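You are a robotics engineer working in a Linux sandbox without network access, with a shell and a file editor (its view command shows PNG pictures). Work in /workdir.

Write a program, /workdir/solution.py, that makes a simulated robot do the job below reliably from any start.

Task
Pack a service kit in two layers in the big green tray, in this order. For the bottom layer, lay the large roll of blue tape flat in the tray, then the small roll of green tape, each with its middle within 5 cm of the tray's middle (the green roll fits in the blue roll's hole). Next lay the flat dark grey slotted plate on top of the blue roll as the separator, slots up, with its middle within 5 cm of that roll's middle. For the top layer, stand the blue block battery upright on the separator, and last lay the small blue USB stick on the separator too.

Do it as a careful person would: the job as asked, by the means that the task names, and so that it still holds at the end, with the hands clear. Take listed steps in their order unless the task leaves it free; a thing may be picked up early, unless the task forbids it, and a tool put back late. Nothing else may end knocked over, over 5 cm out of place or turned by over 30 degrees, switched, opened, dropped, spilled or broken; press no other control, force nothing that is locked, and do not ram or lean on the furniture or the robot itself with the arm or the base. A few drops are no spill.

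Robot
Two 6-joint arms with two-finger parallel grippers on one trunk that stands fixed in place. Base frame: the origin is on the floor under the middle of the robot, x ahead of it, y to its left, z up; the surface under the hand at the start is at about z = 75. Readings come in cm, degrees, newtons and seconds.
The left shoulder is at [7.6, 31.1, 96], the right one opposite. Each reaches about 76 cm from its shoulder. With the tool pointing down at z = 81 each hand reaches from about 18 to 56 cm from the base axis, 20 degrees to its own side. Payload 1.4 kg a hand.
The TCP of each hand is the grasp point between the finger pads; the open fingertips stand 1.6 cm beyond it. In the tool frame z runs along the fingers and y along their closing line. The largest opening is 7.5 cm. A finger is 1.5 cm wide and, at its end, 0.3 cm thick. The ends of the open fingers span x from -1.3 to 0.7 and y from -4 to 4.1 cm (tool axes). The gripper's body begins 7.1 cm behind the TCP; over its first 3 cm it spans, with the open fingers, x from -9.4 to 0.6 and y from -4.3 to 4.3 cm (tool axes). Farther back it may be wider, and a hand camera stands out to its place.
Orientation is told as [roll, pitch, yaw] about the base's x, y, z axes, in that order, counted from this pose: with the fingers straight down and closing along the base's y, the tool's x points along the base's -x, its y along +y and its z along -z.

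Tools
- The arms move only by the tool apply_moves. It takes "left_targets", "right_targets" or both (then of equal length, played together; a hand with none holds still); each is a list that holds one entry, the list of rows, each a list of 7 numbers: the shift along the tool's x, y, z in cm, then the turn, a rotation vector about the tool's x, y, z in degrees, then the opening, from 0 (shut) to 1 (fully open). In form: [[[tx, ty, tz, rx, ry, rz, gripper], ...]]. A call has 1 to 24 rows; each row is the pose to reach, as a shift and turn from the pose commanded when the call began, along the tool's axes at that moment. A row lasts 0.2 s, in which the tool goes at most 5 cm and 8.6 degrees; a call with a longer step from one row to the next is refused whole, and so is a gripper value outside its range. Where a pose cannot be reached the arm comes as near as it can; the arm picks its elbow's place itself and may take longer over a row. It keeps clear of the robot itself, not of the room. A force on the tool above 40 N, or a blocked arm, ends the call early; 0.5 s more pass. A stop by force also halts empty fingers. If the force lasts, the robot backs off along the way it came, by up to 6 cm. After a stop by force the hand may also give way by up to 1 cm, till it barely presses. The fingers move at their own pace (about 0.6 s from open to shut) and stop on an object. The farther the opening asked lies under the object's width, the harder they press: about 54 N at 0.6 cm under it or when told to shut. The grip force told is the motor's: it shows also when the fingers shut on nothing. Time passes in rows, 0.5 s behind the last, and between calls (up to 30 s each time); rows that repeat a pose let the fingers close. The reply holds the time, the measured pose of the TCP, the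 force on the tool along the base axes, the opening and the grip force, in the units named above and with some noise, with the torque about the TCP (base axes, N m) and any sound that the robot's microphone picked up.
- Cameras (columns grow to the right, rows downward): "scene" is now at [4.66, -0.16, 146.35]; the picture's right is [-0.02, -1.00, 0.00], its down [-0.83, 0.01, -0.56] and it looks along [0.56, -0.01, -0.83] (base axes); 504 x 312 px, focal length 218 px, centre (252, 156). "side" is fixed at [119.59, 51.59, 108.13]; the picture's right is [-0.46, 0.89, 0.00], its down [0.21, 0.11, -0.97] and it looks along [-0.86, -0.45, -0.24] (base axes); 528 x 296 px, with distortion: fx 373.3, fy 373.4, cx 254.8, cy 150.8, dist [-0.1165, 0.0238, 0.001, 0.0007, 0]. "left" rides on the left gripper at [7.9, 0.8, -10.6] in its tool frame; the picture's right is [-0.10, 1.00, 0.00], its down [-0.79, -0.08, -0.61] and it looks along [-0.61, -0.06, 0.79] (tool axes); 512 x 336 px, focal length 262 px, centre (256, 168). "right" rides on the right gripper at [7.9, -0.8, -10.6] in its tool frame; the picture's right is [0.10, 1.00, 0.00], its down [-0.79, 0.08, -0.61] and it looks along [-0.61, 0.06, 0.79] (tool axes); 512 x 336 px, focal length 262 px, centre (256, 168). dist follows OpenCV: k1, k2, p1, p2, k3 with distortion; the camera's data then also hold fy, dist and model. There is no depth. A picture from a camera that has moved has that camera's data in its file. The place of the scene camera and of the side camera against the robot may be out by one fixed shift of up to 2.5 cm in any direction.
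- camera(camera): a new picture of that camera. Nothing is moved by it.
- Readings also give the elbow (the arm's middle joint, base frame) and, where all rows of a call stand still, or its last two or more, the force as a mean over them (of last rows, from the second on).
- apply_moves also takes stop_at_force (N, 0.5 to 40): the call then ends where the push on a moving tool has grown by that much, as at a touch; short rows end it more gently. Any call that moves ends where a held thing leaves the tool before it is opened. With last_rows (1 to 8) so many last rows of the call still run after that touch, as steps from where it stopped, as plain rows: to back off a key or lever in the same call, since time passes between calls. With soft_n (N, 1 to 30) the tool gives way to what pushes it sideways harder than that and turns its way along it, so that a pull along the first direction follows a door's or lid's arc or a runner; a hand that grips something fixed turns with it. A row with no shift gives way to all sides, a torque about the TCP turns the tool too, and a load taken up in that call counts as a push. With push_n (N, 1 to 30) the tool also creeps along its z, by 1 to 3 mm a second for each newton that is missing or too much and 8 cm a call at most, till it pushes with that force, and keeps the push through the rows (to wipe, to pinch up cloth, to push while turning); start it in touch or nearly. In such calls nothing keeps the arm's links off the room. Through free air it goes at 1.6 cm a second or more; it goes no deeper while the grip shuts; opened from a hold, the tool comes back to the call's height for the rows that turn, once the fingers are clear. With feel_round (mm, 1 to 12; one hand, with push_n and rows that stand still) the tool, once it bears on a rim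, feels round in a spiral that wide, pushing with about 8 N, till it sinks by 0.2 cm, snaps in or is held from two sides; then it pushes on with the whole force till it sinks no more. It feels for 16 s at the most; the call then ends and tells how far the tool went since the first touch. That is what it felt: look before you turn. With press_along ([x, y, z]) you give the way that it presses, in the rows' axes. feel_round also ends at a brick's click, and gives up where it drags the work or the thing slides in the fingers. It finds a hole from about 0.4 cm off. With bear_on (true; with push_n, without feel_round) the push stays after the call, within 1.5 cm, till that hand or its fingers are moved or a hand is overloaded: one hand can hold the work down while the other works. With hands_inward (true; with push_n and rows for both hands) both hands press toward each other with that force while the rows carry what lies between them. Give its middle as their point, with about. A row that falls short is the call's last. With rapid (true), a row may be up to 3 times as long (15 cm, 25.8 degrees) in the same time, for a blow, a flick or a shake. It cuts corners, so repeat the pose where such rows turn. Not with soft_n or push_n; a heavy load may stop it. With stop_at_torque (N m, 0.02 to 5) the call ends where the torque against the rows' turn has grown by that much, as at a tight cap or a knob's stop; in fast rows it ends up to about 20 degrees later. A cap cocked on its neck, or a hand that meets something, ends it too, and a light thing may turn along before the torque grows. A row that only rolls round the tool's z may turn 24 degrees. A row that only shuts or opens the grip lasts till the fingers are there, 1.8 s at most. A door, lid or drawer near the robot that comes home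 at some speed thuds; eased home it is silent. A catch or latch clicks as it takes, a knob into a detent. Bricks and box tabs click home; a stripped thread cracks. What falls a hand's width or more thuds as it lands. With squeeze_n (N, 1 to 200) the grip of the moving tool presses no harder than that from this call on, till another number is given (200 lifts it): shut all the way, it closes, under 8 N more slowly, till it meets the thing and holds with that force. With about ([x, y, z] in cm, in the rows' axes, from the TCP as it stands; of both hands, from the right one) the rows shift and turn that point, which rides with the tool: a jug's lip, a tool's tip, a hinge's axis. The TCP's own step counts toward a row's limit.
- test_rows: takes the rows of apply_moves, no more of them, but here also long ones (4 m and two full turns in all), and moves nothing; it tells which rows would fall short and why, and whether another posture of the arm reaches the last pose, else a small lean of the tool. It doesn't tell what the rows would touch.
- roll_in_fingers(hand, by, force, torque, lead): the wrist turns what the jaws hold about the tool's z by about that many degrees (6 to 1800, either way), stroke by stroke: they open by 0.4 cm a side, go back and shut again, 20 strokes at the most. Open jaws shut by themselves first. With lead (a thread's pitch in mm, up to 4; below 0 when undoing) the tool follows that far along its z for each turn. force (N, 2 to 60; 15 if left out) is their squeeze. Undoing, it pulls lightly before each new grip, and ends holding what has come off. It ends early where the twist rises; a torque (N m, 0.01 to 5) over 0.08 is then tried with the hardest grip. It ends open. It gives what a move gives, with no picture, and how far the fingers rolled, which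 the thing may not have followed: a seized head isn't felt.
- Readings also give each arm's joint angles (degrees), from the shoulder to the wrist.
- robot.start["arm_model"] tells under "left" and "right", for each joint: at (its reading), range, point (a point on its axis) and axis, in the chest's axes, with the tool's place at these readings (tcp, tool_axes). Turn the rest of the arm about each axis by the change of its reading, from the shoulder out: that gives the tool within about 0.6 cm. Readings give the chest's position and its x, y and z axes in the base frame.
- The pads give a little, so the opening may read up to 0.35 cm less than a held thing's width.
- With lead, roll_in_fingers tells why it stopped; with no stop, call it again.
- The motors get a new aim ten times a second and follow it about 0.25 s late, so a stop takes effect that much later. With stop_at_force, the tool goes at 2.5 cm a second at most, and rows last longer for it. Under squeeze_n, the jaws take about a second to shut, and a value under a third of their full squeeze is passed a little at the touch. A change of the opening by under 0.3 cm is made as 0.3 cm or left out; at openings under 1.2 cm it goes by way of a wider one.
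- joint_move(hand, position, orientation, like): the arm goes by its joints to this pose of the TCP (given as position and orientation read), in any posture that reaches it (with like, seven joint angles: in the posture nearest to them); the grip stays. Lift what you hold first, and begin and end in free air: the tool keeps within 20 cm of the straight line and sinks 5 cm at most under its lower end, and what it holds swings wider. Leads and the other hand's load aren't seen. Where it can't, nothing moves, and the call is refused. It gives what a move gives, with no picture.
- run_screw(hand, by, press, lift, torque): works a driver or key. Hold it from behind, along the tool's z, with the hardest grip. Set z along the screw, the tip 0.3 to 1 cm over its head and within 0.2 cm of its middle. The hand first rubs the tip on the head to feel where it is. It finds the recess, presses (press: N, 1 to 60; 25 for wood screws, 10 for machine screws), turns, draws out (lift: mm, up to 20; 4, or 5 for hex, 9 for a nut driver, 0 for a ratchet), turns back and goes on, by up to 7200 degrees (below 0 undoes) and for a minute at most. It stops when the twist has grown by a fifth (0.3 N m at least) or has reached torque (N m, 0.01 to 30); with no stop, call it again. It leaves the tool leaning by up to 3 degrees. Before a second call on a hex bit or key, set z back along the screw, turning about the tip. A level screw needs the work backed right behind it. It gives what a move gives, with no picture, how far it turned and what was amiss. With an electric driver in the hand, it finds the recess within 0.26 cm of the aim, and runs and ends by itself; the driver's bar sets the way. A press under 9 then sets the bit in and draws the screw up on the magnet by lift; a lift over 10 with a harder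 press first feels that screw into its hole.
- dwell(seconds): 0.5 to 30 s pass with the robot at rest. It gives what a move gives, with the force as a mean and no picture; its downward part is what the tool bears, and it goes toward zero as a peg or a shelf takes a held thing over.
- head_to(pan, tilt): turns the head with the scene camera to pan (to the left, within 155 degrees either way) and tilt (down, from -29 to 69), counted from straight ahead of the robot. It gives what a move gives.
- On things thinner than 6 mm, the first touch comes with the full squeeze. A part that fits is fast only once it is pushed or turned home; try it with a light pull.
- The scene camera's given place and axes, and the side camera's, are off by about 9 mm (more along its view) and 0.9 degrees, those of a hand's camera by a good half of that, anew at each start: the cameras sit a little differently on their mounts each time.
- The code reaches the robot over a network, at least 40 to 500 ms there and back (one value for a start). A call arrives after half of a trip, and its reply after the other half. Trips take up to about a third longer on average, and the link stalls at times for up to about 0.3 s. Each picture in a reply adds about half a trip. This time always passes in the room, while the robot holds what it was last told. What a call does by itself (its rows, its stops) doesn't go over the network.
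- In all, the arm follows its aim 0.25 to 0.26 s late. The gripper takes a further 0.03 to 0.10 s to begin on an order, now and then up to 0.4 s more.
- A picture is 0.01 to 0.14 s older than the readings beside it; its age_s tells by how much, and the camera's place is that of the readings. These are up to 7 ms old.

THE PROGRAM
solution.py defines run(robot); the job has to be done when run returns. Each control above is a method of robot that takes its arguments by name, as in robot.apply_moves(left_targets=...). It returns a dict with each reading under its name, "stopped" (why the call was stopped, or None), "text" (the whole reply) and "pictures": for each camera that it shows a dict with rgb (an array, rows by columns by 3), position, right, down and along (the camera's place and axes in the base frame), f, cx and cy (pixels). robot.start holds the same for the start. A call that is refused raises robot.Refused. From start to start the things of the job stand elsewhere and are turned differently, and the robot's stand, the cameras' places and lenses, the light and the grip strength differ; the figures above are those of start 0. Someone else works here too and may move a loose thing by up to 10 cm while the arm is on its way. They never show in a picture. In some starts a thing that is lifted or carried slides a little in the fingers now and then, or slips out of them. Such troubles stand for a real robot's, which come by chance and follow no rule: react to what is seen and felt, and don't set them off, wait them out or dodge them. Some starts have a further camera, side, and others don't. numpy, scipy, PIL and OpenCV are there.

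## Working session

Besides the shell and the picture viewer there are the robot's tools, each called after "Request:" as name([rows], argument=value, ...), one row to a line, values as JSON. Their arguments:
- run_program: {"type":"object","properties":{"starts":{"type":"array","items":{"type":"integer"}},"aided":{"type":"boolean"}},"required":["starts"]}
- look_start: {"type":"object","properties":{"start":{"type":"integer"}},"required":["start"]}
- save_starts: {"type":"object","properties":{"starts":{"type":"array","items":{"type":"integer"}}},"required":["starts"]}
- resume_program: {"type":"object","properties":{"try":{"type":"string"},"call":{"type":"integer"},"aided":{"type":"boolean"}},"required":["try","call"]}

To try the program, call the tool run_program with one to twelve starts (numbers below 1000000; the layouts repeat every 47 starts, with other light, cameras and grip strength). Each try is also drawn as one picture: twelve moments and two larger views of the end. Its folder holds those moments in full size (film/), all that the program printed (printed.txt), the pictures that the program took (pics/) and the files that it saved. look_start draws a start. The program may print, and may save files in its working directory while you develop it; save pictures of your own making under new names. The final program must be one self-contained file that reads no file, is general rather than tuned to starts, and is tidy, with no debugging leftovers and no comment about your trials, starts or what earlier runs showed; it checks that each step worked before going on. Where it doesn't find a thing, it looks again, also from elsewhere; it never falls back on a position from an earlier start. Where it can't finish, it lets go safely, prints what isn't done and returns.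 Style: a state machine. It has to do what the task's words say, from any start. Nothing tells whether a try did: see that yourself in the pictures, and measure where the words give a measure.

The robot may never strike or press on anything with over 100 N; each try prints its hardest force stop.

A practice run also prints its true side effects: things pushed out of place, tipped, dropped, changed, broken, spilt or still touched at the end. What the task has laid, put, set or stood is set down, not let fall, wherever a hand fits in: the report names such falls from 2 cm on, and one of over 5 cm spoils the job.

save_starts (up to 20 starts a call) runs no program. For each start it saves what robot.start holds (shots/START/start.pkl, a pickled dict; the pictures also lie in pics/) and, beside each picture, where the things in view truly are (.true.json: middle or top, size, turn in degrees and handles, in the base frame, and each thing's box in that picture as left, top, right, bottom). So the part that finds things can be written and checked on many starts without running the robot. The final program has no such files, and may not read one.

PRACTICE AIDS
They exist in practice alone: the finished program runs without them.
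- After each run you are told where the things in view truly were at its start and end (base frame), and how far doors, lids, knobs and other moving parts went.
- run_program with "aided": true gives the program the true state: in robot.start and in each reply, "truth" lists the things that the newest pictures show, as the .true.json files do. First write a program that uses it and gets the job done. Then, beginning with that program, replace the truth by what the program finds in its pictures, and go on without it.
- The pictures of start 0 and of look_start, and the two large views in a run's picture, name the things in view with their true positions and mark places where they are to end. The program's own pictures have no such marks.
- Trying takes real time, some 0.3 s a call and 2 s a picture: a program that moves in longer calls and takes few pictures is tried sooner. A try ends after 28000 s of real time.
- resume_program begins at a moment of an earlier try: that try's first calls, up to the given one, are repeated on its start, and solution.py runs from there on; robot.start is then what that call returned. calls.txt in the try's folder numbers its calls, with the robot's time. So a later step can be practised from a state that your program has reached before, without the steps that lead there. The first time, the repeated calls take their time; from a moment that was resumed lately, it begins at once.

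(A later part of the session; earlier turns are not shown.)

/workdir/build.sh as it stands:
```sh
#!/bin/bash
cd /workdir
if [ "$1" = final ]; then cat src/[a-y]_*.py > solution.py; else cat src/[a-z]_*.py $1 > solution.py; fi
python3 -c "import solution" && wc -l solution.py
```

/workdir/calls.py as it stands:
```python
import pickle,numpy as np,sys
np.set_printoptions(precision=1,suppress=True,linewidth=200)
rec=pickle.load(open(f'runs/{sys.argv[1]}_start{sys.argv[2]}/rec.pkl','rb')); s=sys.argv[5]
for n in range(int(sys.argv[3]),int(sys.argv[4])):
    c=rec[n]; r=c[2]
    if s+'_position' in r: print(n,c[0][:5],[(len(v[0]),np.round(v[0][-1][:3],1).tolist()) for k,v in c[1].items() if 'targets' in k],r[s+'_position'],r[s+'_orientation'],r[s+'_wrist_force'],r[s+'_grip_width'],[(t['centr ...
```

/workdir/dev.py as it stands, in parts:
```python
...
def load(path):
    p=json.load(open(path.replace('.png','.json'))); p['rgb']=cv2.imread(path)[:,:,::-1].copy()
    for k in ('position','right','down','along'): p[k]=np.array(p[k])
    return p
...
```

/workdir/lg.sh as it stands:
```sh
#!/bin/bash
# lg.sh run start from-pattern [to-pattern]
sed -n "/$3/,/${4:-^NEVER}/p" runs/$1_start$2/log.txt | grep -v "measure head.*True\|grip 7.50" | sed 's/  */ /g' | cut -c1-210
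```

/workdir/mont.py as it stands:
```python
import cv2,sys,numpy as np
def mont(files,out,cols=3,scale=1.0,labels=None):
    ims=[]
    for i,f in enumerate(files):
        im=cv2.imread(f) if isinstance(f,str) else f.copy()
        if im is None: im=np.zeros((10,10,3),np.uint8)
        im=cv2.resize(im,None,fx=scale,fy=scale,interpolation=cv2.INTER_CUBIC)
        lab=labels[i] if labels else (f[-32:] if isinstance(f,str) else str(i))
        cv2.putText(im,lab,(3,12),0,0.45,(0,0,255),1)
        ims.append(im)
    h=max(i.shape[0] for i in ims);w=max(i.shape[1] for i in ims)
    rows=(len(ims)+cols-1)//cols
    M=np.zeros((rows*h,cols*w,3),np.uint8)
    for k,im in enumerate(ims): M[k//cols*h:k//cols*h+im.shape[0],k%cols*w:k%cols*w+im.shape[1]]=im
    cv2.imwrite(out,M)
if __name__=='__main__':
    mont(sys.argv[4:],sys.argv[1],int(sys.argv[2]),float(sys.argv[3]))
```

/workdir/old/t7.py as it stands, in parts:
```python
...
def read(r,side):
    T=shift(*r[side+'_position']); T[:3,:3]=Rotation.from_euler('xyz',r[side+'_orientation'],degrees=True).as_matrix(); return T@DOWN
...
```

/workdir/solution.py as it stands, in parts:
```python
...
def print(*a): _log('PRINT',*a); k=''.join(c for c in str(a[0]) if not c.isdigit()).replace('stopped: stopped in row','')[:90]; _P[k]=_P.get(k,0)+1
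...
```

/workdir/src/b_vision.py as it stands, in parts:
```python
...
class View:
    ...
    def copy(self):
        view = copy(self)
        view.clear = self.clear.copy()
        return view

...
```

Request:
run_program(starts=[1000,1001,1002,1003,1004,1005,1007,1008,1009,1011,1012,1013], aided=true)

```text
start 1000: the program ran to its end; ended at 546 s after 296 calls; force stops 0; side effects: none; picture: runs/035_start1000/film.png
truly, at the start (base frame, cm): masking tape middle [54.0, 33.3, 76.2], turned 72.0 degrees; pass crate top [45.8, -1.1, 75.4], turned -94.0 degrees; insulating tape middle [32.7, 33.4, 75.9], turned 16.0 degrees; memory tray middle [29.9, -42.0, 75.5], turned 161.0 degrees; block battery middle [46.1, -27.7, 77.4], turned -49.0 degrees; usb stick middle [61.8, -32.2, 75.4], turned -49.0 degrees; pass tray middle [45.8, -1.1, 78.5], turned -94.0 degrees; bench brush middle [55.0, -43.0, 76.7], turned -90.0 degrees
truly, at the end (base frame, cm): masking tape middle [46.0, -1.4, 76.6], turned 24.0 degrees; pass crate top [45.7, -1.1, 75.4], turned -94.0 degrees; insulating tape middle [45.7, -1.6, 76.3], turned -32.0 degrees; memory tray middle [46.0, -1.9, 78.4], turned -143.0 degrees; block battery middle [47.5, 1.5, 81.3], turned -53.0 degrees; usb stick middle [44.3, -4.1, 79.4], turned -30.0 degrees; bench brush middle [55.0, -43.0, 76.7], turned -90.0 degrees; lot book middle [55.5, -57.0, 75.3], turned -90.0 degrees
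1x USB stick, grasp: it is no longer where it was | 1x USB stick, tug: it is no longer where it was

start 1001: the program ran to its end; ended at 395 s after 276 calls; force stops 0; side effects: none; picture: runs/035_start1001/film.png
truly, at the start (base frame, cm): masking tape middle [63.4, 29.5, 76.2], turned 1.0 degrees; pass crate top [52.8, 1.7, 75.4], turned -164.0 degrees; insulating tape middle [35.2, 41.3, 75.9], turned 34.0 degrees; memory tray middle [36.3, -44.5, 75.5], turned 143.0 degrees; block battery middle [44.0, -23.9, 77.4], turned -45.0 degrees; usb stick middle [64.2, -31.9, 75.4], turned -168.0 degrees; pass tray middle [52.8, 1.7, 78.5], turned -164.0 degrees; bench brush middle [60.0, -43.0, 76.7], turned -90.0 degrees
truly, at the end (base frame, cm): masking tape middle [50.8, 0.2, 76.6], turned -28.0 degrees; pass crate top [52.8, 1.7, 75.4], turned -164.0 degrees; insulating tape middle [50.3, 0.0, 76.3], turned -26.0 degrees; memory tray middle [50.9, 0.3, 78.4], turned -163.0 degrees; block battery middle [52.1, 2.7, 81.3], turned -73.0 degrees; usb stick middle [48.1, -2.1, 79.4], turned -96.0 degrees; bench brush middle [60.0, -43.0, 76.7], turned -90.0 degrees; lot book middle [60.5, -57.0, 75.3], turned -90.0 degrees
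truly, parts that move: parts scale tare button slides from 0 (shut) to 2 (open) mm: -0 at the start, -0 to -0 on the way, -0 at the end
1x slotted plate, grasp: it is no longer where it was

start 1002: the program ran to its end; ended at 472 s after 261 calls; force stops 0; side effects: none; picture: runs/035_start1002/film.png
truly, at the start (base frame, cm): masking tape middle [59.3, 47.9, 76.2], turned -118.0 degrees; pass crate top [42.9, 12.1, 75.4], turned 3.0 degrees; insulating tape middle [35.1, 41.3, 75.9], turned -49.0 degrees; memory tray middle [39.4, -38.6, 75.5], turned 174.0 degrees; block battery middle [65.8, -11.0, 77.4], turned 45.0 degrees; usb stick middle [61.2, -16.0, 75.4], turned 10.0 degrees; pass tray middle [42.9, 12.1, 78.5], turned 3.0 degrees
truly, at the end (base frame, cm): masking tape middle [42.0, 9.9, 76.6], turned -176.0 degrees; pass crate top [42.9, 12.1, 75.4], turned 3.0 degrees; insulating tape middle [41.5, 9.9, 76.3], turned -105.0 degrees; memory tray middle [42.7, 9.5, 78.4], turned -109.0 degrees; block battery middle [42.0, 12.7, 81.3], turned 72.0 degrees; usb stick middle [39.4, 7.7, 79.4], turned -20.0 degrees; pass tray middle [42.9, 12.1, 78.5], turned 3.0 degrees; bench brush middle [60.0, -33.0, 76.7], turned -90.0 degrees; lot book middle [60.5, -47.0, 75.3], turned -90.0 degrees
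truly, parts that move: parts scale tare button slides from 0 (shut) to 2 (open) mm: -0 at the start, -0 to -0 on the way, -0 at the end

start 1003: the program ran to its end; ended at 494 s after 287 calls; force stops 0; side effects: none; picture: runs/035_start1003/film.png
truly, at the start (base frame, cm): masking tape middle [63.5, 31.4, 76.2], turned -71.0 degrees; pass crate top [43.5, 5.9, 75.4], turned -1.0 degrees; insulating tape middle [30.6, 37.5, 75.9], turned 9.0 degrees; memory tray middle [40.7, -36.7, 75.5], turned 136.0 degrees; block battery middle [51.3, -18.2, 77.4], turned -140.0 degrees; usb stick middle [66.2, -13.2, 75.4], turned -179.0 degrees; pass tray middle [43.5, 5.9, 78.5], turned -1.0 degrees; bench brush middle [60.0, -38.0, 76.7], turned -90.0 degrees
truly, at the end (base frame, cm): masking tape middle [42.9, 4.0, 76.6], turned -88.0 degrees; pass crate top [43.5, 5.9, 75.4], turned -1.0 degrees; insulating tape middle [42.7, 4.5, 76.3], turned -41.0 degrees; memory tray middle [43.8, 4.2, 78.4], turned -118.0 degrees; block battery middle [43.7, 7.8, 81.3], turned -118.0 degrees; usb stick middle [42.1, 1.9, 79.4], turned 175.0 degrees; bench brush middle [60.0, -38.0, 76.7], turned -90.0 degrees; lot book middle [60.5, -52.0, 75.3], turned -90.0 degrees
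truly, parts that move: parts scale tare button slides from 0 (shut) to 2 (open) mm: -0 at the start, -0 to -0 on the way, -0 at the end

start 1004: the program ran to its end; ended at 351 s after 254 calls; force stops 0; side effects: none; picture: runs/035_start1004/film.png
truly, at the start (base frame, cm): masking tape middle [58.3, 40.0, 76.2], turned 126.0 degrees; pass crate top [52.2, 8.3, 75.4], turned -177.0 degrees; insulating tape middle [41.6, 34.1, 75.9], turned -119.0 degrees; memory tray middle [37.4, -37.0, 75.5], turned 152.0 degrees; block battery middle [51.3, -18.5, 77.4], turned 130.0 degrees; usb stick middle [67.9, -19.7, 75.4], turned -47.0 degrees; pass tray middle [52.2, 8.3, 78.5], turned -177.0 degrees
truly, at the end (base frame, cm): masking tape middle [50.5, 7.1, 76.6], turned 84.0 degrees; pass crate top [52.2, 8.3, 75.4], turned -177.0 degrees; insulating tape middle [50.5, 7.5, 76.3], turned -146.0 degrees; memory tray middle [50.6, 7.1, 78.4], turned -126.0 degrees; block battery middle [53.1, 7.4, 81.3], turned 144.0 degrees; usb stick middle [47.6, 6.7, 79.4], turned -14.0 degrees; bench brush middle [60.0, -38.0, 76.7], turned -90.0 degrees; lot book middle [60.5, -52.0, 75.3], turned -90.0 degrees
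truly, parts that move: parts scale tare button slides from 0 (shut) to 2 (open) mm: -0 at the start, -0 to -0 on the way, -0 at the end

start 1005: the program ran to its end; ended at 415 s after 247 calls; force stops 0; side effects: none; picture: runs/035_start1005/film.png
truly, at the start (base frame, cm): masking tape middle [53.0, 50.5, 76.2], turned 168.0 degrees; pass crate top [44.4, 7.9, 75.4], turned 99.0 degrees; insulating tape middle [26.4, 50.1, 75.9], turned -94.0 degrees; memory tray middle [30.1, -36.0, 75.5], turned 152.0 degrees; block battery middle [44.7, -23.4, 77.4], turned -87.0 degrees; usb stick middle [64.0, -22.5, 75.4], turned 1.0 degrees; pass tray middle [44.4, 7.9, 78.5], turned 99.0 degrees; bench brush middle [55.0, -33.0, 76.7], turned -90.0 degrees
truly, at the end (base frame, cm): masking tape middle [42.7, 6.1, 76.6], turned 115.0 degrees; pass crate top [44.4, 7.9, 75.4], turned 99.0 degrees; insulating tape middle [42.9, 6.5, 76.3], turned -176.0 degrees; memory tray middle [43.0, 5.8, 78.4], turned -140.0 degrees; block battery middle [44.2, 9.3, 81.3], turned -50.0 degrees; usb stick middle [40.4, 4.9, 79.4], turned 107.0 degrees; bench brush middle [55.0, -33.0, 76.7], turned -90.0 degrees; lot book middle [55.5, -47.0, 75.3], turned -90.0 degrees; pass tray middle [44.4, 7.9, 78.5], turned 99.0 degrees
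truly, parts that move: parts scale tare button slides from 0 (shut) to 2 (open) mm: -0 at the start, -0 to -0 on the way, -0 at the end

start 1007: the program ran to its end; ended at 455 s after 265 calls; force stops 0; side effects: none; picture: runs/035_start1007/film.png
truly, at the start (base frame, cm): masking tape middle [52.6, 48.6, 76.2], turned -119.0 degrees; pass crate top [45.5, 10.7, 75.4], turned -177.0 degrees; insulating tape middle [40.0, 36.0, 75.9], turned 77.0 degrees; memory tray middle [47.0, -23.4, 75.5], turned -169.0 degrees; block battery middle [61.4, -12.2, 77.4], turned -89.0 degrees; usb stick middle [60.7, -19.3, 75.4], turned 94.0 degrees; pass tray middle [45.5, 10.7, 78.5], turned -177.0 degrees
truly, at the end (base frame, cm): masking tape middle [43.7, 8.5, 76.6], turned -177.0 degrees; pass crate top [45.5, 10.7, 75.4], turned -177.0 degrees; insulating tape middle [43.2, 8.3, 76.3], turned 38.0 degrees; memory tray middle [43.6, 7.7, 78.4], turned -111.0 degrees; block battery middle [46.6, 10.3, 81.3], turned -21.0 degrees; usb stick middle [42.5, 6.4, 79.4], turned 129.0 degrees; bench brush middle [60.0, -33.0, 76.7], turned -90.0 degrees; lot book middle [60.5, -47.0, 75.3], turned -90.0 degrees; pass tray middle [45.5, 10.7, 78.5], turned -177.0 degrees
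truly, parts that move: parts scale tare button slides from 0 (shut) to 2 (open) mm: -0 at the start, -0 to -0 on the way, -0 at the end
1x slotted plate, grasp: it is no longer where it was

start 1008: the program ran to its end; ended at 491 s after 301 calls; force stops 0; side effects: none; picture: runs/035_start1008/film.png
truly, at the start (base frame, cm): masking tape middle [55.5, 35.4, 76.2], turned -125.0 degrees; pass crate top [46.9, 0.5, 75.4], turned -9.0 degrees; insulating tape middle [35.9, 29.3, 75.9], turned -134.0 degrees; memory tray middle [35.6, -37.6, 75.5], turned -170.0 degrees; block battery middle [53.4, -22.7, 77.4], turned 118.0 degrees; usb stick middle [69.9, -25.2, 75.4], turned 96.0 degrees; pass tray middle [46.9, 0.5, 78.5], turned -9.0 degrees
truly, at the end (base frame, cm): masking tape middle [46.2, 0.7, 76.6], turned -158.0 degrees; pass crate top [46.9, 0.5, 75.4], turned -9.0 degrees; insulating tape middle [45.8, 0.5, 76.3], turned -169.0 degrees; memory tray middle [46.3, 0.5, 78.4], turned -145.0 degrees; block battery middle [49.8, 0.9, 81.3], turned 126.0 degrees; usb stick middle [47.8, -1.9, 79.4], turned 148.0 degrees; bench brush middle [60.0, -43.0, 76.7], turned -90.0 degrees; lot book middle [60.5, -57.0, 75.3], turned -90.0 degrees
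truly, parts that move: parts scale tare button slides from 0 (shut) to 2 (open) mm: -0 at the start, -0 to -0 on the way, -0 at the end
1x blue roll, grasp: it is no longer where it was

start 1009: the program ran to its end; ended at 368 s after 262 calls; force stops 0; side effects: none; picture: runs/035_start1009/film.png
truly, at the start (base frame, cm): masking tape middle [54.8, 44.2, 76.2], turned 73.0 degrees; pass crate top [38.0, 11.3, 75.4], turned 96.0 degrees; insulating tape middle [28.2, 49.5, 75.9], turned 23.0 degrees; memory tray middle [32.3, -29.6, 75.5], turned 98.0 degrees; block battery middle [56.5, -13.1, 77.4], turned 44.0 degrees; usb stick middle [55.2, -24.5, 75.4], turned 29.0 degrees; pass tray middle [38.0, 11.3, 78.5], turned 96.0 degrees; bench brush middle [55.0, -33.0, 76.7], turned -90.0 degrees
truly, at the end (base frame, cm): masking tape middle [36.6, 9.7, 76.6], turned 10.0 degrees; pass crate top [38.0, 11.3, 75.4], turned 96.0 degrees; insulating tape middle [36.7, 10.1, 76.3], turned -49.0 degrees; memory tray middle [36.6, 9.4, 78.4], turned -143.0 degrees; block battery middle [38.3, 12.9, 81.3], turned 36.0 degrees; usb stick middle [38.2, 7.4, 79.4], turned 105.0 degrees; bench brush middle [55.0, -33.0, 76.7], turned -90.0 degrees; lot book middle [55.5, -47.0, 75.3], turned -90.0 degrees; pass tray middle [38.0, 11.3, 78.5], turned 96.0 degrees
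truly, parts that move: parts scale tare button slides from 0 (shut) to 2 (open) mm: -0 at the start, -0 to -0 on the way, -0 at the end

start 1011: the program ran to its end; ended at 542 s after 328 calls; force stops 1, the hardest at 40 N; side effects: none; picture: runs/035_start1011/film.png
truly, at the start (base frame, cm): masking tape middle [50.0, 38.0, 76.2], turned 104.0 degrees; pass crate top [40.7, 0.7, 75.4], turned 81.0 degrees; insulating tape middle [29.2, 41.2, 75.9], turned 50.0 degrees; memory tray middle [30.5, -35.6, 75.5], turned 171.0 degrees; block battery middle [57.4, -25.9, 77.4], turned -29.0 degrees; usb stick middle [64.7, -28.3, 75.4], turned 79.0 degrees; pass tray middle [40.7, 0.7, 78.5], turned 81.0 degrees; bench brush middle [55.0, -38.0, 76.7], turned -90.0 degrees; lot book middle [55.5, -52.0, 75.3], turned -90.0 degrees; flux cleaner wick pot middle [74.0, -25.0, 79.9], turned 180.0 degrees
truly, at the end (base frame, cm): masking tape middle [41.1, 0.6, 76.6], turned 51.0 degrees; pass crate top [40.7, 0.7, 75.4], turned 81.0 degrees; insulating tape middle [41.1, 1.0, 76.3], turned -4.0 degrees; memory tray middle [41.5, 0.2, 78.4], turned -143.0 degrees; block battery middle [45.0, 0.7, 81.3], turned -53.0 degrees; usb stick middle [39.1, -0.6, 79.4], turned 103.0 degrees; bench brush middle [55.0, -38.0, 76.7], turned -90.0 degrees; lot book middle [55.5, -52.0, 75.3], turned -90.0 degrees
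truly, parts that move: parts scale tare button slides from 0 (shut) to 2 (open) mm: -0 at the start, -0 to -0 on the way, -0 at the end
1x USB stick, grasp: it is no longer where it was | 1x USB stick, grasp: stopped in row  (right hand): the force on the tool passed its limit at

start 1012: the program ran to its end; ended at 448 s after 279 calls; force stops 0; side effects: none; picture: runs/035_start1012/film.png
truly, at the start (base frame, cm): masking tape middle [61.1, 33.8, 76.2], turned 156.0 degrees; pass crate top [34.0, 16.6, 75.4], turned 92.0 degrees; insulating tape middle [25.4, 48.9, 75.9], turned 42.0 degrees; memory tray middle [34.7, -29.2, 75.5], turned -96.0 degrees; block battery middle [57.8, -20.5, 77.4], turned -2.0 degrees; usb stick middle [51.5, -23.7, 75.4], turned -52.0 degrees; pass tray middle [34.0, 16.6, 78.5], turned 92.0 degrees; bench brush middle [55.0, -33.0, 76.7], turned -90.0 degrees
truly, at the end (base frame, cm): masking tape middle [32.9, 14.0, 76.6], turned 113.0 degrees; pass crate top [34.0, 16.6, 75.4], turned 92.0 degrees; insulating tape middle [33.0, 14.4, 76.3], turned -46.0 degrees; memory tray middle [33.3, 13.3, 78.4], turned -151.0 degrees; block battery middle [35.4, 16.6, 81.3], turned 30.0 degrees; usb stick middle [30.5, 12.8, 79.4], turned 119.0 degrees; pass tray middle [34.0, 16.6, 78.5], turned 92.0 degrees; bench brush middle [55.0, -33.0, 76.7], turned -90.0 degrees; lot book middle [55.5, -47.0, 75.3], turned -90.0 degrees
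truly, parts that move: parts scale tare button slides from 0 (shut) to 2 (open) mm: -0 at the start, -0 to -0 on the way, -0 at the end
1x blue roll, carry: stopped in row  (left hand): the held thing left the tool; the commanded

start 1013: the program ran to its end; ended at 409 s after 259 calls; force stops 0; side effects: none; picture: runs/035_start1013/film.png
truly, at the start (base frame, cm): masking tape middle [61.8, 26.8, 76.2], turned 150.0 degrees; pass crate top [49.4, -1.7, 75.4], turned 10.0 degrees; insulating tape middle [39.0, 33.8, 75.9], turned -132.0 degrees; memory tray middle [33.8, -32.9, 75.5], turned 175.0 degrees; block battery middle [57.0, -33.3, 77.4], turned 19.0 degrees; usb stick middle [64.1, -25.4, 75.4], turned -39.0 degrees; pass tray middle [49.4, -1.7, 78.5], turned 10.0 degrees
truly, at the end (base frame, cm): masking tape middle [47.9, -2.5, 76.6], turned 127.0 degrees; pass crate top [49.4, -1.7, 75.4], turned 10.0 degrees; insulating tape middle [47.6, -2.6, 76.3], turned 180.0 degrees; memory tray middle [48.1, -3.0, 78.4], turned -164.0 degrees; block battery middle [49.4, -0.8, 81.3], turned 15.0 degrees; usb stick middle [44.6, -1.4, 79.4], turned -75.0 degrees; bench brush middle [60.0, -43.0, 76.7], turned -90.0 degrees; lot book middle [60.5, -57.0, 75.3], turned -90.0 degrees
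truly, parts that move: parts scale tare button slides from 0 (shut) to 2 (open) mm: -0 at the start, -0 to -0 on the way, -0 at the end
1x blue roll, grasp: it is no longer where it was
```

```bash
cd /workdir; for s in 1011 1000; do echo == $s; ./lg.sh 035 $s "INSPECT USB" "CARRY USB" | grep -v "SURVEY\|INSPECT\|heldfit\|VERIFY\|final\|SET_DOWN\|measure hand slotted" | cut -c1-250; done; grep -h STOP runs/035_start1011/log.txt
```

```text
== 1011
[203] measure hand USB stick True 1.00/1.0/0.89/0 [ 64.34 -28.17 75.45] yaw 81 tilt 0 ERR [-0.36 0.13 0.05] yaw 2 truetilt 0
[203] PLAN USB stick
[203] plan right cost 2.21 lean 25.00 w 5.80 open 7.50 skew 0.00 q [ 2.55 65.98 51.6 34.62 95.33 12.16] [ 36.12 35.77 98.38 19.52 80.41 -20.68] place [-0.27 -2.85 0.95]
[203] GRASP USB stick
[207] confirm USB stick False none [ 64.34 -28.17 75.45] yaw 81 tilt 0 ERR [-2.96 -8.27 0.05] yaw 3 truetilt 0
[207] PRINT USB stick, grasp: it is no longer where it was
[207] RECOVER USB stick
[213] measure hand USB stick True 1.00/1.0/0.92/0 [ 66.76 -20.07 75.45] yaw 79 tilt 0 ERR [-0.54 -0.17 0.05] yaw 1 truetilt 0
[216] measure hand USB stick True 1.00/1.0/0.95/0 [ 67.11 -19.73 75.45] yaw 79 tilt 0 ERR [-0.19 0.17 0.05] yaw 1 truetilt 0
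[216] PLAN USB stick
[216] plan right cost 4.43 lean 35.00 w 1.76 open 7.43 skew 36.00 q [ 5.46 71.07 44.23 32.46 70.22 -30.53] [ 33.59 36.32 98.83 29.23 57.66 -66.34] place [-2.23 0.65 0.95]
[216] GRASP USB stick
[220] confirm USB stick True 1.00/1.0/0.93/0 [ 67.31 -19.56 75.45] yaw 79 tilt 0 ERR [0.01 0.34 0.05] yaw 1 truetilt 0
[225] settle [ 0.06 -0.29 0.13]
[230] settle [ 0.12 -0.1 -0.14]
[236] touch [-0.49 -0.15 -0.13 0.18 0.11 0.48]
[237] STOP stopped in row 1 (right hand): the force on the tool passed its limit at 40 N (the readings are from after the stop); the commanded pose is now the measured one [26.09, 42.0, 100.03] [67.19, -20.71, 
[237] PRINT USB stick, grasp: stopped in row 1 (right hand): the force on the tool passed its limit at 40 N (the readings are from after the stop); the commanded pose is now the measured one
[237] RECOVER USB stick
[238] grip 6.48 6.47
[245] measure hand USB stick True 1.00/1.0/0.88/0 [ 67.43 -19.63 75.45] yaw 75 tilt 0 ERR [-0.07 0.27 0.05] yaw 2 truetilt 0
[245] PLAN USB stick
[245] tug cost 4.36 [ 68.69 -19.25 76.71] [-4.76 -2.75 0. ] lean 35.00 [ 11.38 70.7 46. 25.1 87.13 -33.21]
[245] TUG USB stick
[249] confirm USB stick True 1.00/1.0/1.00/0 [ 67.57 -19.86 75.45] yaw 73 tilt 0 ERR [0.07 0.04 0.05] yaw 0 truetilt 0
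[250] settle [ 0.05 -0.06 -0.03]
[260] touch [-0.03 -0.26 -0.13 0.23 -0.01 -0.3 ]
[268] measure hand USB stick True 1.00/1.0/0.91/0 [ 63.17 -20.62 75.45] yaw 72 tilt 0 ERR [-0.33 0.08 0.05] yaw 1 truetilt 0
[268] PLAN USB stick
[268] plan right cost 2.96 lean 30.00 w 1.76 open 5.53 skew 12.00 q [ 4.71 67.78 48.16 42.69 66.05 -50.1 ] [ 35.48 36.72 96.51 32.23 62.39 -65.52] place [-2.23 0.65 0.95]
[268] GRASP USB stick
[272] confirm USB stick True 1.00/1.0/0.91/0 [ 63.64 -20.72 75.45] yaw 71 tilt 0 ERR [ 0.14 -0.02 0.05] yaw 0 truetilt 0
[273] settle [ 0.11 -0.07 0.11]
[276] settle [ 0.06 0.02 -0.08]
[287] touch [ 1.37 -1.01 0.04 0.14 0.04 -0.05]
[288] grip 0.00 1.68
[288] CARRY USB stick
== 1000
[188] measure hand USB stick False none [ 81. -30.38 75.45]
[191] measure hand USB stick False none [ 67.98 -51.46 75.45]
[194] measure hand USB stick True 1.00/1.0/0.95/0 [ 61.48 -32.66 75.45] yaw -51 tilt 0 ERR [-0.32 -0.46 0.05] yaw -2 truetilt 0
[194] PLAN USB stick
[194] plan right cost 2.81 lean 25.00 w 1.76 open 6.57 skew 24.00 q [-1.7 63.13 57.65 37.59 97.42 25.27] [ 37.45 45.12 81.25 45.58 110.35 69.67] place [-2.23 -0.65 0.95]
[194] GRASP USB stick
[198] confirm USB stick False none [ 61.48 -32.66 75.45] yaw -51 tilt 0 ERR [ 1.48 -7.16 0.05] yaw -14 truetilt 0
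[198] PRINT USB stick, grasp: it is no longer where it was
[198] RECOVER USB stick
[205] measure hand USB stick True 1.00/1.0/0.94/0 [ 59.51 -26.37 75.45] yaw -41 tilt 0 ERR [-0.49 -0.87 0.05] yaw -4 truetilt 0
[208] measure hand USB stick True 1.00/1.0/0.95/0 [ 59.67 -26.01 75.45] yaw -39 tilt 0 ERR [-0.33 -0.51 0.05] yaw -2 truetilt 0
[208] PLAN USB stick
[208] tug cost 5.74 [ 55.37 -25.1 76.84] [ 5.31 -1.42 0. ] lean 25.00 [-4.9 54.4 78.26 30.88 69.24 48.51]
[208] TUG USB stick
[212] confirm USB stick False none [ 59.67 -26.01 75.45] yaw -39 tilt 0 ERR [-0.33 -0.51 0.05] yaw -2 truetilt 0
[212] PRINT USB stick, tug: it is no longer where it was
[212] RECOVER USB stick
[219] measure hand USB stick True 1.00/1.0/0.91/0 [ 59.86 -25.8 75.45] yaw -39 tilt 0 ERR [-0.14 -0.3 0.05] yaw -2 truetilt 0
[219] PLAN USB stick
[219] tug cost 6.16 [ 55.76 -25.65 76.84] [5.5 0. 0. ] lean 25.00 [-0.3 52.29 78.8 27.65 75.92 7.26]
[219] TUG USB stick
[223] confirm USB stick True 1.00/1.0/0.85/0 [ 59.8 -25.91 75.45] yaw -39 tilt 0 ERR [-0.2 -0.41 0.05] yaw -2 truetilt 0
[224] settle [-0.03 -0.1 -0.12]
[236] touch [ 0.06 0.13 0.01 0.04 0.01 -0.41]
[244] measure hand USB stick True 1.00/1.0/0.93/0 [ 61.97 -24.62 75.45] yaw -44 tilt 0 ERR [-0.03 -0.52 0.05] yaw -3 truetilt 0
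[244] PLAN USB stick
[244] plan right cost 6.42 lean 25.00 w 1.76 open 4.36 skew 0.00 q [ 7.7 71.72 40.15 53.19 106.27 50.67] [ 37.42 45.26 81.28 45.48 110.33 69.67] place [-2.23 -0.65 0.95]
[244] GRASP USB stick
[248] confirm USB stick True none [ 61.97 -24.62 75.45] yaw -44 tilt 0 ERR [-0.03 -0.52 0.05] yaw -3 truetilt 0
[249] settle [-0.07 0.03 0. ]
[251] settle [-0.05 0.01 0.12]
[259] touch [-0.37 -0.21 -0. -0. 0.01 -0. ]
[260] grip 0.00 1.66
[260] CARRY USB stick
[237] STOP stopped in row 1 (right hand): the force on the tool passed its limit at 40 N (the readings are from after the stop); the commanded pose is now the measured one [26.09, 42.0, 100.03] [67.19, -20.71, 77.48] 7.45 4.88
```

```bash
cd /workdir && python3 calls.py 035 1011 219 240 right 'usb stick' | cut -c1-170; python3 - <<'E'
from mont import mont
import cv2,glob
import pickle
rec=pickle.load(open('runs/035_start1011/rec.pkl','rb')); r2=pickle.load(open('runs/035_start1000/rec.pkl','rb'))
ims=[rec[n][2]['pictures']['right']['rgb'][:,:,::-1].copy() for n in (216,220)]+[r2[n][2]['pictures']['right']['rgb'][:,:,::-1].copy() for n in (208,212,223,248)]
mont(ims,'v/a.png',3,1.0,['216','220','208','212','223','248'])
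E
```

```text
219 dwell [] [66.72, -20.75, 80.99] [-2.1, -37.9, 43.0] [1.2, -0.1, 0.4] 7.45 [([67.3, -19.9, 75.4], 78.0, 0)]
221 apply [(5, [1.0, 0.2, 1.7])] [66.88, -20.23, 79.77] [-2.3, -37.8, 43.0] [-9.4, -1.6, 3.4] 7.45 [([67.3, -19.9, 75.4], 78.0, 0)]
222 apply [(2, [0.5, -0.1, 0.3])] [66.86, -20.16, 79.25] [-2.5, -37.6, 43.2] [-8.1, -0.8, 2.2] 7.45 [([67.3, -19.9, 75.4], 78.0, 0)]
223 apply [(2, [0.3, -0.2, -0.0])] [66.93, -20.18, 79.24] [-2.2, -37.5, 43.1] [-3.3, 0.7, 3.2] 7.45 [([67.3, -19.9, 75.4], 78.0, 0)]
224 apply [(2, [0.3, -0.1, -0.0])] [66.76, -20.14, 78.86] [-1.9, -37.3, 43.2] [-15.1, 1.0, 2.4] 7.45 [([67.3, -19.9, 75.4], 78.0, 0)]
225 apply [(2, [0.0, -0.2, -0.2])] [66.76, -20.19, 78.93] [-1.7, -37.2, 43.0] [-9.2, 0.3, 2.4] 7.45 [([67.3, -19.9, 75.4], 78.0, 0)]
226 apply [(3, [0.7, -0.2, 0.7])] [67.0, -20.13, 78.62] [-2.0, -37.9, 43.2] [-0.1, 1.8, 4.4] 7.41 [([67.3, -19.9, 75.4], 78.0, 0)]
227 apply [(2, [0.4, -0.1, 0.1])] [66.89, -20.1, 78.21] [-1.9, -37.8, 43.3] [2.2, 3.0, 4.2] 7.41 [([67.3, -19.9, 75.4], 78.0, 0)]
228 apply [(2, [0.2, -0.2, -0.1])] [66.86, -20.14, 78.13] [-1.9, -37.7, 43.1] [6.8, 3.4, 3.8] 7.41 [([67.3, -19.9, 75.4], 78.0, 0)]
229 apply [(2, [0.0, 0.0, -0.0])] [66.85, -20.14, 78.1] [-2.1, -37.6, 43.1] [4.5, 2.5, 3.8] 7.41 [([67.3, -19.9, 75.4], 78.0, 0)]
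230 apply [(2, [0.0, 0.0, -0.0])] [66.69, -20.38, 78.1] [-2.3, -36.7, 42.8] [-10.3, 1.6, 3.4] 7.45 [([67.3, -19.9, 75.4], 78.0, 0)]
231 apply [(1, [0.1, -0.1, 0.2])] [66.77, -20.38, 78.06] [-2.3, -36.7, 42.7] [-10.5, 1.4, 3.6] 7.45 [([67.3, -19.9, 75.4], 78.0, 0)]
232 apply [(1, [0.1, -0.0, 0.2])] [66.79, -20.39, 78.05] [-2.3, -36.7, 42.7] [-7.0, 1.7, 4.0] 7.45 [([67.3, -19.9, 75.4], 78.0, 0)]
233 apply [(1, [0.1, -0.0, 0.2])] [66.79, -20.4, 78.03] [-2.3, -36.7, 42.7] [-7.9, 2.0, 5.1] 7.45 [([67.3, -19.9, 75.4], 78.0, 0)]
234 apply [(1, [0.1, -0.0, 0.2])] [66.8, -20.4, 78.01] [-2.4, -36.8, 42.8] [-8.5, 2.4, 4.8] 7.41 [([67.3, -19.9, 75.4], 78.0, 0)]
235 apply [(1, [0.1, -0.0, 0.2])] [66.83, -20.39, 77.96] [-2.4, -36.8, 42.8] [-15.1, 1.6, 5.3] 7.41 [([67.3, -19.9, 75.4], 78.0, 0)]
236 apply [(1, [0.1, -0.0, 0.2])] [67.0, -20.37, 77.95] [-2.6, -37.0, 42.9] [0.6, 3.5, 6.2] 7.41 [([67.3, -19.9, 75.4], 78.0, 0)]
237 apply [(4, [0.0, 0.0, 0.0])] [67.19, -20.71, 77.48] [-2.7, -37.2, 42.4] [6.3, 0.8, 0.0] 4.88 [([67.5, -19.9, 75.4], 73.0, 0)]
238 apply [(4, [0.0, 0.0, -0.0])] [67.21, -20.67, 77.51] [-2.6, -37.4, 42.5] [0.7, 0.4, 0.9] 6.47 [([67.5, -19.9, 75.4], 73.0, 0)]
239 apply [(10, [-5.3, 0.8, -10.0])] [64.83, -20.95, 87.28] [-1.3, -35.9, 41.7] [6.1, 0.5, -2.0] 6.47 [([67.5, -19.9, 75.4], 73.0, 0)]
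```

View /workdir/v/a.png

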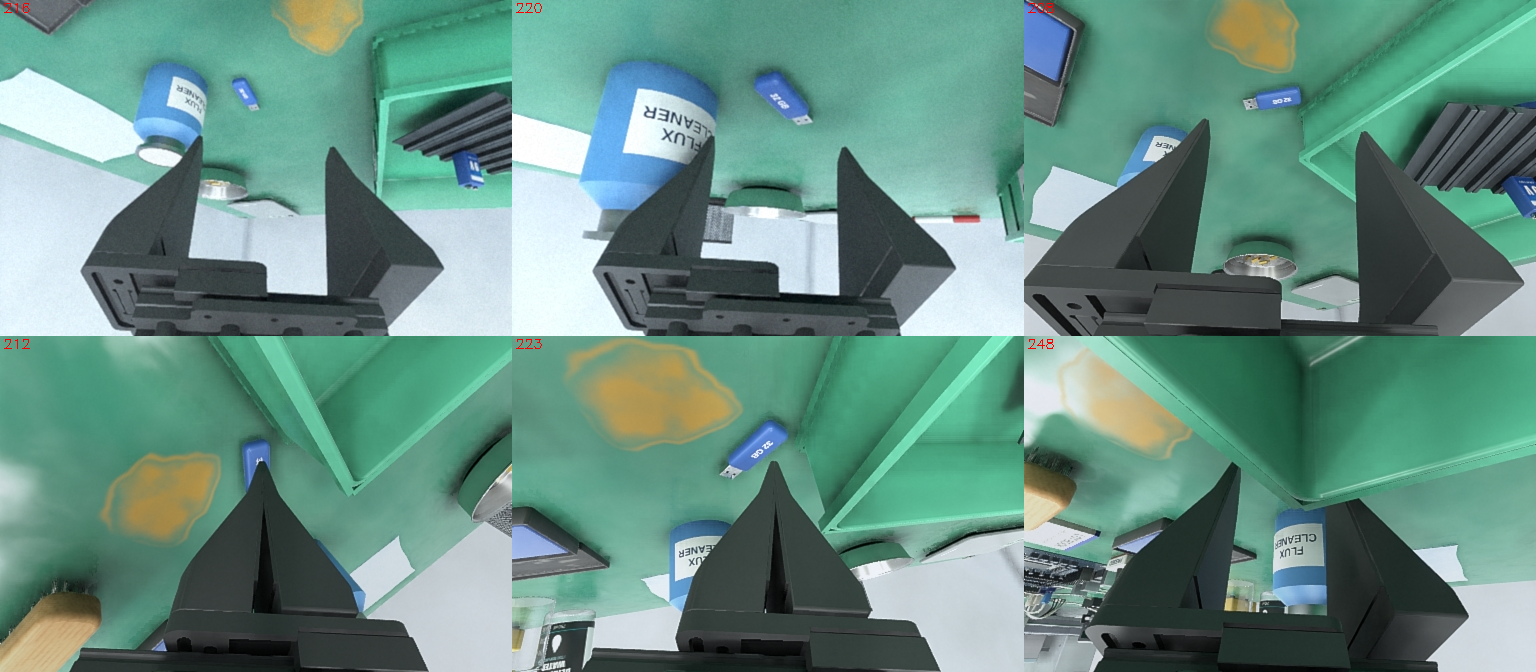

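```bash
cd /workdir && cat src/b_vision.py; ./build.sh final; awk 'length>120{print FILENAME": "FNR": "length}' solution.py; python3 -m pyflakes solution.py 2>&1 | head; grep -n -i "start [0-9]\|trial\b\|debug\|truth\|open(\|pickle\|TODO" solution.py | head
```

```text
# -------------------------------------------------------------------------------- edge fitting

BRIGHT = np.array([0.3, 0.5, 0.2])
RED = np.array([1.0, 0.0, 0.0])
BLUISH = np.array([0.0, -1.0, 1.0])
YELLOWISH = np.array([0.5, 0.5, -1.0])
GREENISH = np.array([-0.7, 1.0, 0.0])
REACHES = np.array([28, 20, 14, 10, 7, 5, 3, 3, 2])  # how many pixels away an edge is sought, round by round


class Calibration:
    """What is known of the errors in a camera's told pose: their values and covariance."""

    def __init__(self, spread, drift=0.0):
        self.errors = np.zeros(len(spread))
        self.doubt = np.diag(np.square(spread))
        self.drift = np.eye(len(spread)) * np.square(drift)
        self.lasting = self.errors, self.doubt

    def revert(self):
        """Forget what small things have told, since its errors would add up."""
        self.errors, self.doubt = self.lasting


class View:
    """A picture with its camera's pose. The effect maps calibration errors to a nudge of it."""

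    def __init__(self, picture, camera, calibration, effect=np.eye(6), pivot=None):
        self.rgb = np.array(picture["rgb"], np.float32)
        self.focal = picture["f"]
        self.centre = np.array([picture["cx"], picture["cy"]]) - 0.5
        self.clear = np.ones(self.rgb.shape[:2], np.uint8)
        self.camera, self.calibration, self.effect = camera, calibration, effect
        self.pivot = camera[:3, 3] if pivot is None else pivot
        self.doubt = calibration.doubt + calibration.drift

    def copy(self):
        view = copy(self)
        view.clear = self.clear.copy()
        return view

    def depth(self, points):
        return (points - self.camera[:3, 3]) @ self.camera[:3, 2]

    def project(self, points):
        local = (points - self.camera[:3, 3]) @ self.camera[:3, :3]
        pixels = local[..., :2] / np.maximum(local[..., 2:], 1e-3) * self.focal + self.centre
        return np.clip(pixels, -2e4, 2e4)

    def colours(self, points):
        """The picture's colours at a stack of sets of points."""
        return sample(self.rgb, self.project(points))

    def covered(self, points, border=2):
        """The pixels that the hull of some points covers."""
        mask, pixels = np.zeros_like(self.clear), self.project(points[self.depth(points) > 0.5])
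        if len(pixels):
            hull = cv2.convexHull(pixels.round().astype(np.int32))
            cv2.polylines(cv2.fillConvexPoly(mask, hull, 1), [hull], True, 1, 2 * border)
        return mask > 0

    def hide(self, points, border=2):
        self.clear[self.covered(points, border)] = 0

    def learn(self, result, lasting):
        """Take over what a trusted fit tells about the camera."""
        calibration, self.camera, self.doubt = self.calibration, result.camera, result.doubt
        calibration.errors, calibration.doubt = calibration.errors + result.errors, result.doubt
        if lasting:
            calibration.lasting = calibration.errors, calibration.doubt


def sample(image, pixels, way=cv2.INTER_LINEAR):
    return cv2.remap(image, np.float32(pixels), None, way)


def edge(points, along, across, colour, width=0.0):
    """Edge samples. Without a width the colour steps up towards across; with one it is a stripe."""
    columns = [np.broadcast_to(part, points.shape) for part in (points, along, across, colour)]
    return np.hstack(columns + [np.full((len(points), 1), width)])


def straight_edge(start, end, across, colour, width=0.0, spacing=0.8):
    start, end = np.asarray(start, float), np.asarray(end, float)
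    count = max(2, int(length(end - start) / spacing + 0.3))
    points = start + (end - start) * ((np.arange(count) + 0.5) / count)[:, None]
    return edge(points, unit(end - start), across, colour, width)


def match_edges(view, edges, pose, reach):
    """Search across each edge sample for its place in the picture.

    Gives for the samples in view: their places, how their pixel offsets grow with a shift of the
    place, the offsets found and whether anything was found.
    """
    points = apply(pose, edges[:, :3])
    pixels = view.project(points)
    along = unit(view.project(points + 0.01 * edges[:, 3:6] @ pose[:3, :3].T) - pixels)
    normal = along[:, ::-1] * [1, -1]
    slope = np.stack([((view.project(points + 0.01 * axis) - pixels) * normal).sum(1) for axis in (X, Y, Z)], 1) * 100
    scale = (slope * (edges[:, 6:9] @ pose[:3, :3].T)).sum(1)
    normal, slope = normal * np.sign(scale)[:, None], slope * np.sign(scale)[:, None]
    ends = pixels[:, None] + np.array([-2.0, 0.0, 2.0])[:, None] * normal[:, None]
    seen = sample(view.clear, ends, cv2.INTER_NEAREST).all(1) & (view.depth(points) > 2)

    half = np.clip(np.round(abs(scale) * edges[:, 12]), 1, 12).astype(int)[:, None]
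    stripe = edges[:, 12:13] > 0
    flank, span = 3, int(2 * reach) + 1
    steps = (np.arange(-span - 16, span + 16) + 0.5) / 2
    lines = pixels[:, None] + steps[:, None] * normal[:, None]
    colours = sum(sample(view.rgb, lines + k * along[:, None]) for k in (-1.2, 0, 1.2)) / 3
    total = np.pad((colours * edges[:, None, 9:12]).sum(2).cumsum(1), ((0, 0), (1, 0)))
    middle = np.tile(np.arange(16, 2 * span + 17), (len(edges), 1))

    def mean(first, last):
        sums = np.take_along_axis(total, middle + last, 1) - np.take_along_axis(total, middle + first, 1)
        return sums / (last - first)

    before, inside, after = mean(-half - flank, -half), mean(-half, half), mean(half, half + flank)
    response = np.where(stripe, inside - (before + after) / 2, mean(0, flank) - mean(-flank, 0))
    response /= colours.mean((1, 2))[:, None] + 10
    open_line = cv2.erode(sample(view.clear, lines, cv2.INTER_NEAREST), np.ones((1, 7), np.uint8))
    usable = (~stripe | (inside > np.maximum(before, after))) & (np.take_along_axis(open_line, middle, 1) > 0)
    left, peak, right = response[:, :-2], response[:, 1:-1], response[:, 2:]
    offsets = np.arange(1 - span, span) / 2
    merit = peak * ((peak >= left) & (peak > right) & usable[:, 1:-1]) * np.exp(-0.7 * (offsets / reach) ** 2)
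    best = np.arange(len(edges)), merit.argmax(1)
    curve = np.maximum(2 * peak[best] - left[best] - right[best], 1e-9)
    offset = offsets[best[1]] + np.clip((right[best] - left[best]) / curve, -1, 1) / 4
    return points[seen], slope[seen], offset[seen], (merit[best] > 0.03)[seen]


@dataclass
class Fit:
    """A shape's pose as a picture shows it, and what follows from it for the camera."""
    pose: np.ndarray
    support: float  # share of the edges in view that lie where they should
    seen: float  # share of the edges that are in view
    camera: np.ndarray
    errors: np.ndarray
    doubt: np.ndarray


@dataclass(frozen=True)
class Standard:
    """The least that a fit has to show. Its merit counts the colours as well as the edges."""
    support: float
    seen: float
    merit: float


STRICT = Standard(support=0.75, seen=0.75, merit=1.1)
LENIENT = Standard(support=0.65, seen=0.3, merit=0.65)
IN_HAND = Standard(support=0.65, seen=0.15, merit=0.6)


def fit(view, shape, guess, spread, calibrate=True):
    """Fit a shape, and with calibrate also the camera, to the edges in the picture.

    The spread holds the expected errors of the guess: turn and shift along the outer frame's axes.
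    """
    count = len(view.doubt)
    prior = block_diag(inverse(view.doubt), np.diag(np.maximum(spread, 1e-3) ** -2.0))
    trial, pose, change = copy(view), guess, np.zeros(count + 6)
    scope = min(1.2 * shape.step, 4 * spread[3] if spread.any() else np.inf)
    widest = max(10, scope * view.focal / view.depth(guess[:3, 3]))
    for reach in REACHES[REACHES <= widest]:
        edges = shape.edges((inverse(pose) @ trial.camera)[:3, 3], reach <= 3)
        if len(edges) == 0:
            return Fit(pose, 0.0, 0.0, view.camera, np.zeros(count), view.doubt)
        points, slope, offset, found = match_edges(trial, edges, pose, reach)
        by_camera, by_shape = (np.c_[np.radians(np.cross(points - pivot, slope)), slope]
                               for pivot in (view.pivot, pose[:3, 3]))
        rows = np.c_[-by_camera @ view.effect * calibrate, by_shape]
        step = np.zeros(len(change))
        for tolerance in np.geomspace(reach, max(0.7, reach / 5), 5):
            weighted = rows.T * found * 0.7 / (1 + ((offset - rows @ step) / tolerance) ** 2)
            doubt = inverse(weighted @ rows + prior)
            step = doubt @ (weighted @ offset - prior @ change)
        change += step
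        trial.camera = nudge(view.effect @ change[:count], view.pivot) @ view.camera
        pose = nudge(change[count:], guess[:3, 3]) @ guess
    support = (found & (abs(offset) < 1 + 0.05 * length(slope))).sum() / max(len(points), 8)
    return Fit(pose, support, len(points) / len(edges), trial.camera, change[:count], doubt[:count, :count])
1697 solution.py
python3.13: No module named pyflakes
344:    trial, pose, change = copy(view), guess, np.zeros(count + 6)
348:        edges = shape.edges((inverse(pose) @ trial.camera)[:3, 3], reach <= 3)
351:        points, slope, offset, found = match_edges(trial, edges, pose, reach)
361:        trial.camera = nudge(view.effect @ change[:count], view.pivot) @ view.camera
364:    return Fit(pose, support, len(points) / len(edges), trial.camera, change[:count], doubt[:count, :count])
760:    """The most convincing fit, or None. A trial is a guess, its spread and a handicap."""
```

```bash
cd /workdir && sed -i 's/A trial is/A candidate is/; s/\btrials\b/candidates/g; s/\btrial\b/adjusted/g' src/[a-y]_*.py && ./build.sh final && awk 'length>120{print FILENAME": "FNR": "length}' solution.py; grep -n "candidates\|adjusted" solution.py | cut -c1-140; cp solution.py old/solution_036_final.py; rm -rf old/src_036; cp -r src old/src_036; python3 - <<'E'
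import ast,re
s=open('/workdir/solution.py').read(); t=ast.parse(s)
names=[n.name for n in ast.walk(t) if isinstance(n,(ast.FunctionDef,ast.ClassDef))]+[x.id for n in t.body if isinstance(n,ast.Assign) for tt in n.targets for x in ast.walk(tt) if isinstance(x,ast.Name)]+[a.asname or a.name for n in t.body if isinstance(n,(ast.Import,ast.ImportFrom)) for a in n.names]
print([n for n in set(names) if len(re.findall(r'\b'+n+r'\b',s))<2])
E
```

```text
1697 solution.py
344:    adjusted, pose, change = copy(view), guess, np.zeros(count + 6)
348:        edges = shape.edges((inverse(pose) @ adjusted.camera)[:3, 3], reach <= 3)
351:        points, slope, offset, found = match_edges(adjusted, edges, pose, reach)
361:        adjusted.camera = nudge(view.effect @ change[:count], view.pivot) @ view.camera
364:    return Fit(pose, support, len(points) / len(edges), adjusted.camera, change[:count], doubt[:count, :count])
759:def best_fit(view, shape, candidates, standard, calibrate):
762:    for guess, spread, handicap in candidates:
900:        candidates = [(guesses[-1], UNMOVED, 0.15)] + [(spot, TUMBLED, 0.12)] * thing.handled
905:                candidates.append((guess, RESTING, handicap))
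907:                candidates.append((guess, TUMBLED, handicap + 0.12))
908:        found = best_fit(masked, shape, candidates, standard, calibrate=True)
1645:        candidates = [(expected, GRIPPED, 0)] + [(shift(z=-0.7 * steps) @ expected, SLID, 0.1) for steps in range(5)]
1646:        found = best_fit(view, shape, candidates, IN_HAND, calibrate=False)
['finish', 'survey', 'carry', '__eq__', '__getitem__', 'grasp', 'verify', 'slide_tray', 'inspect', 'plan', 'recover']
```

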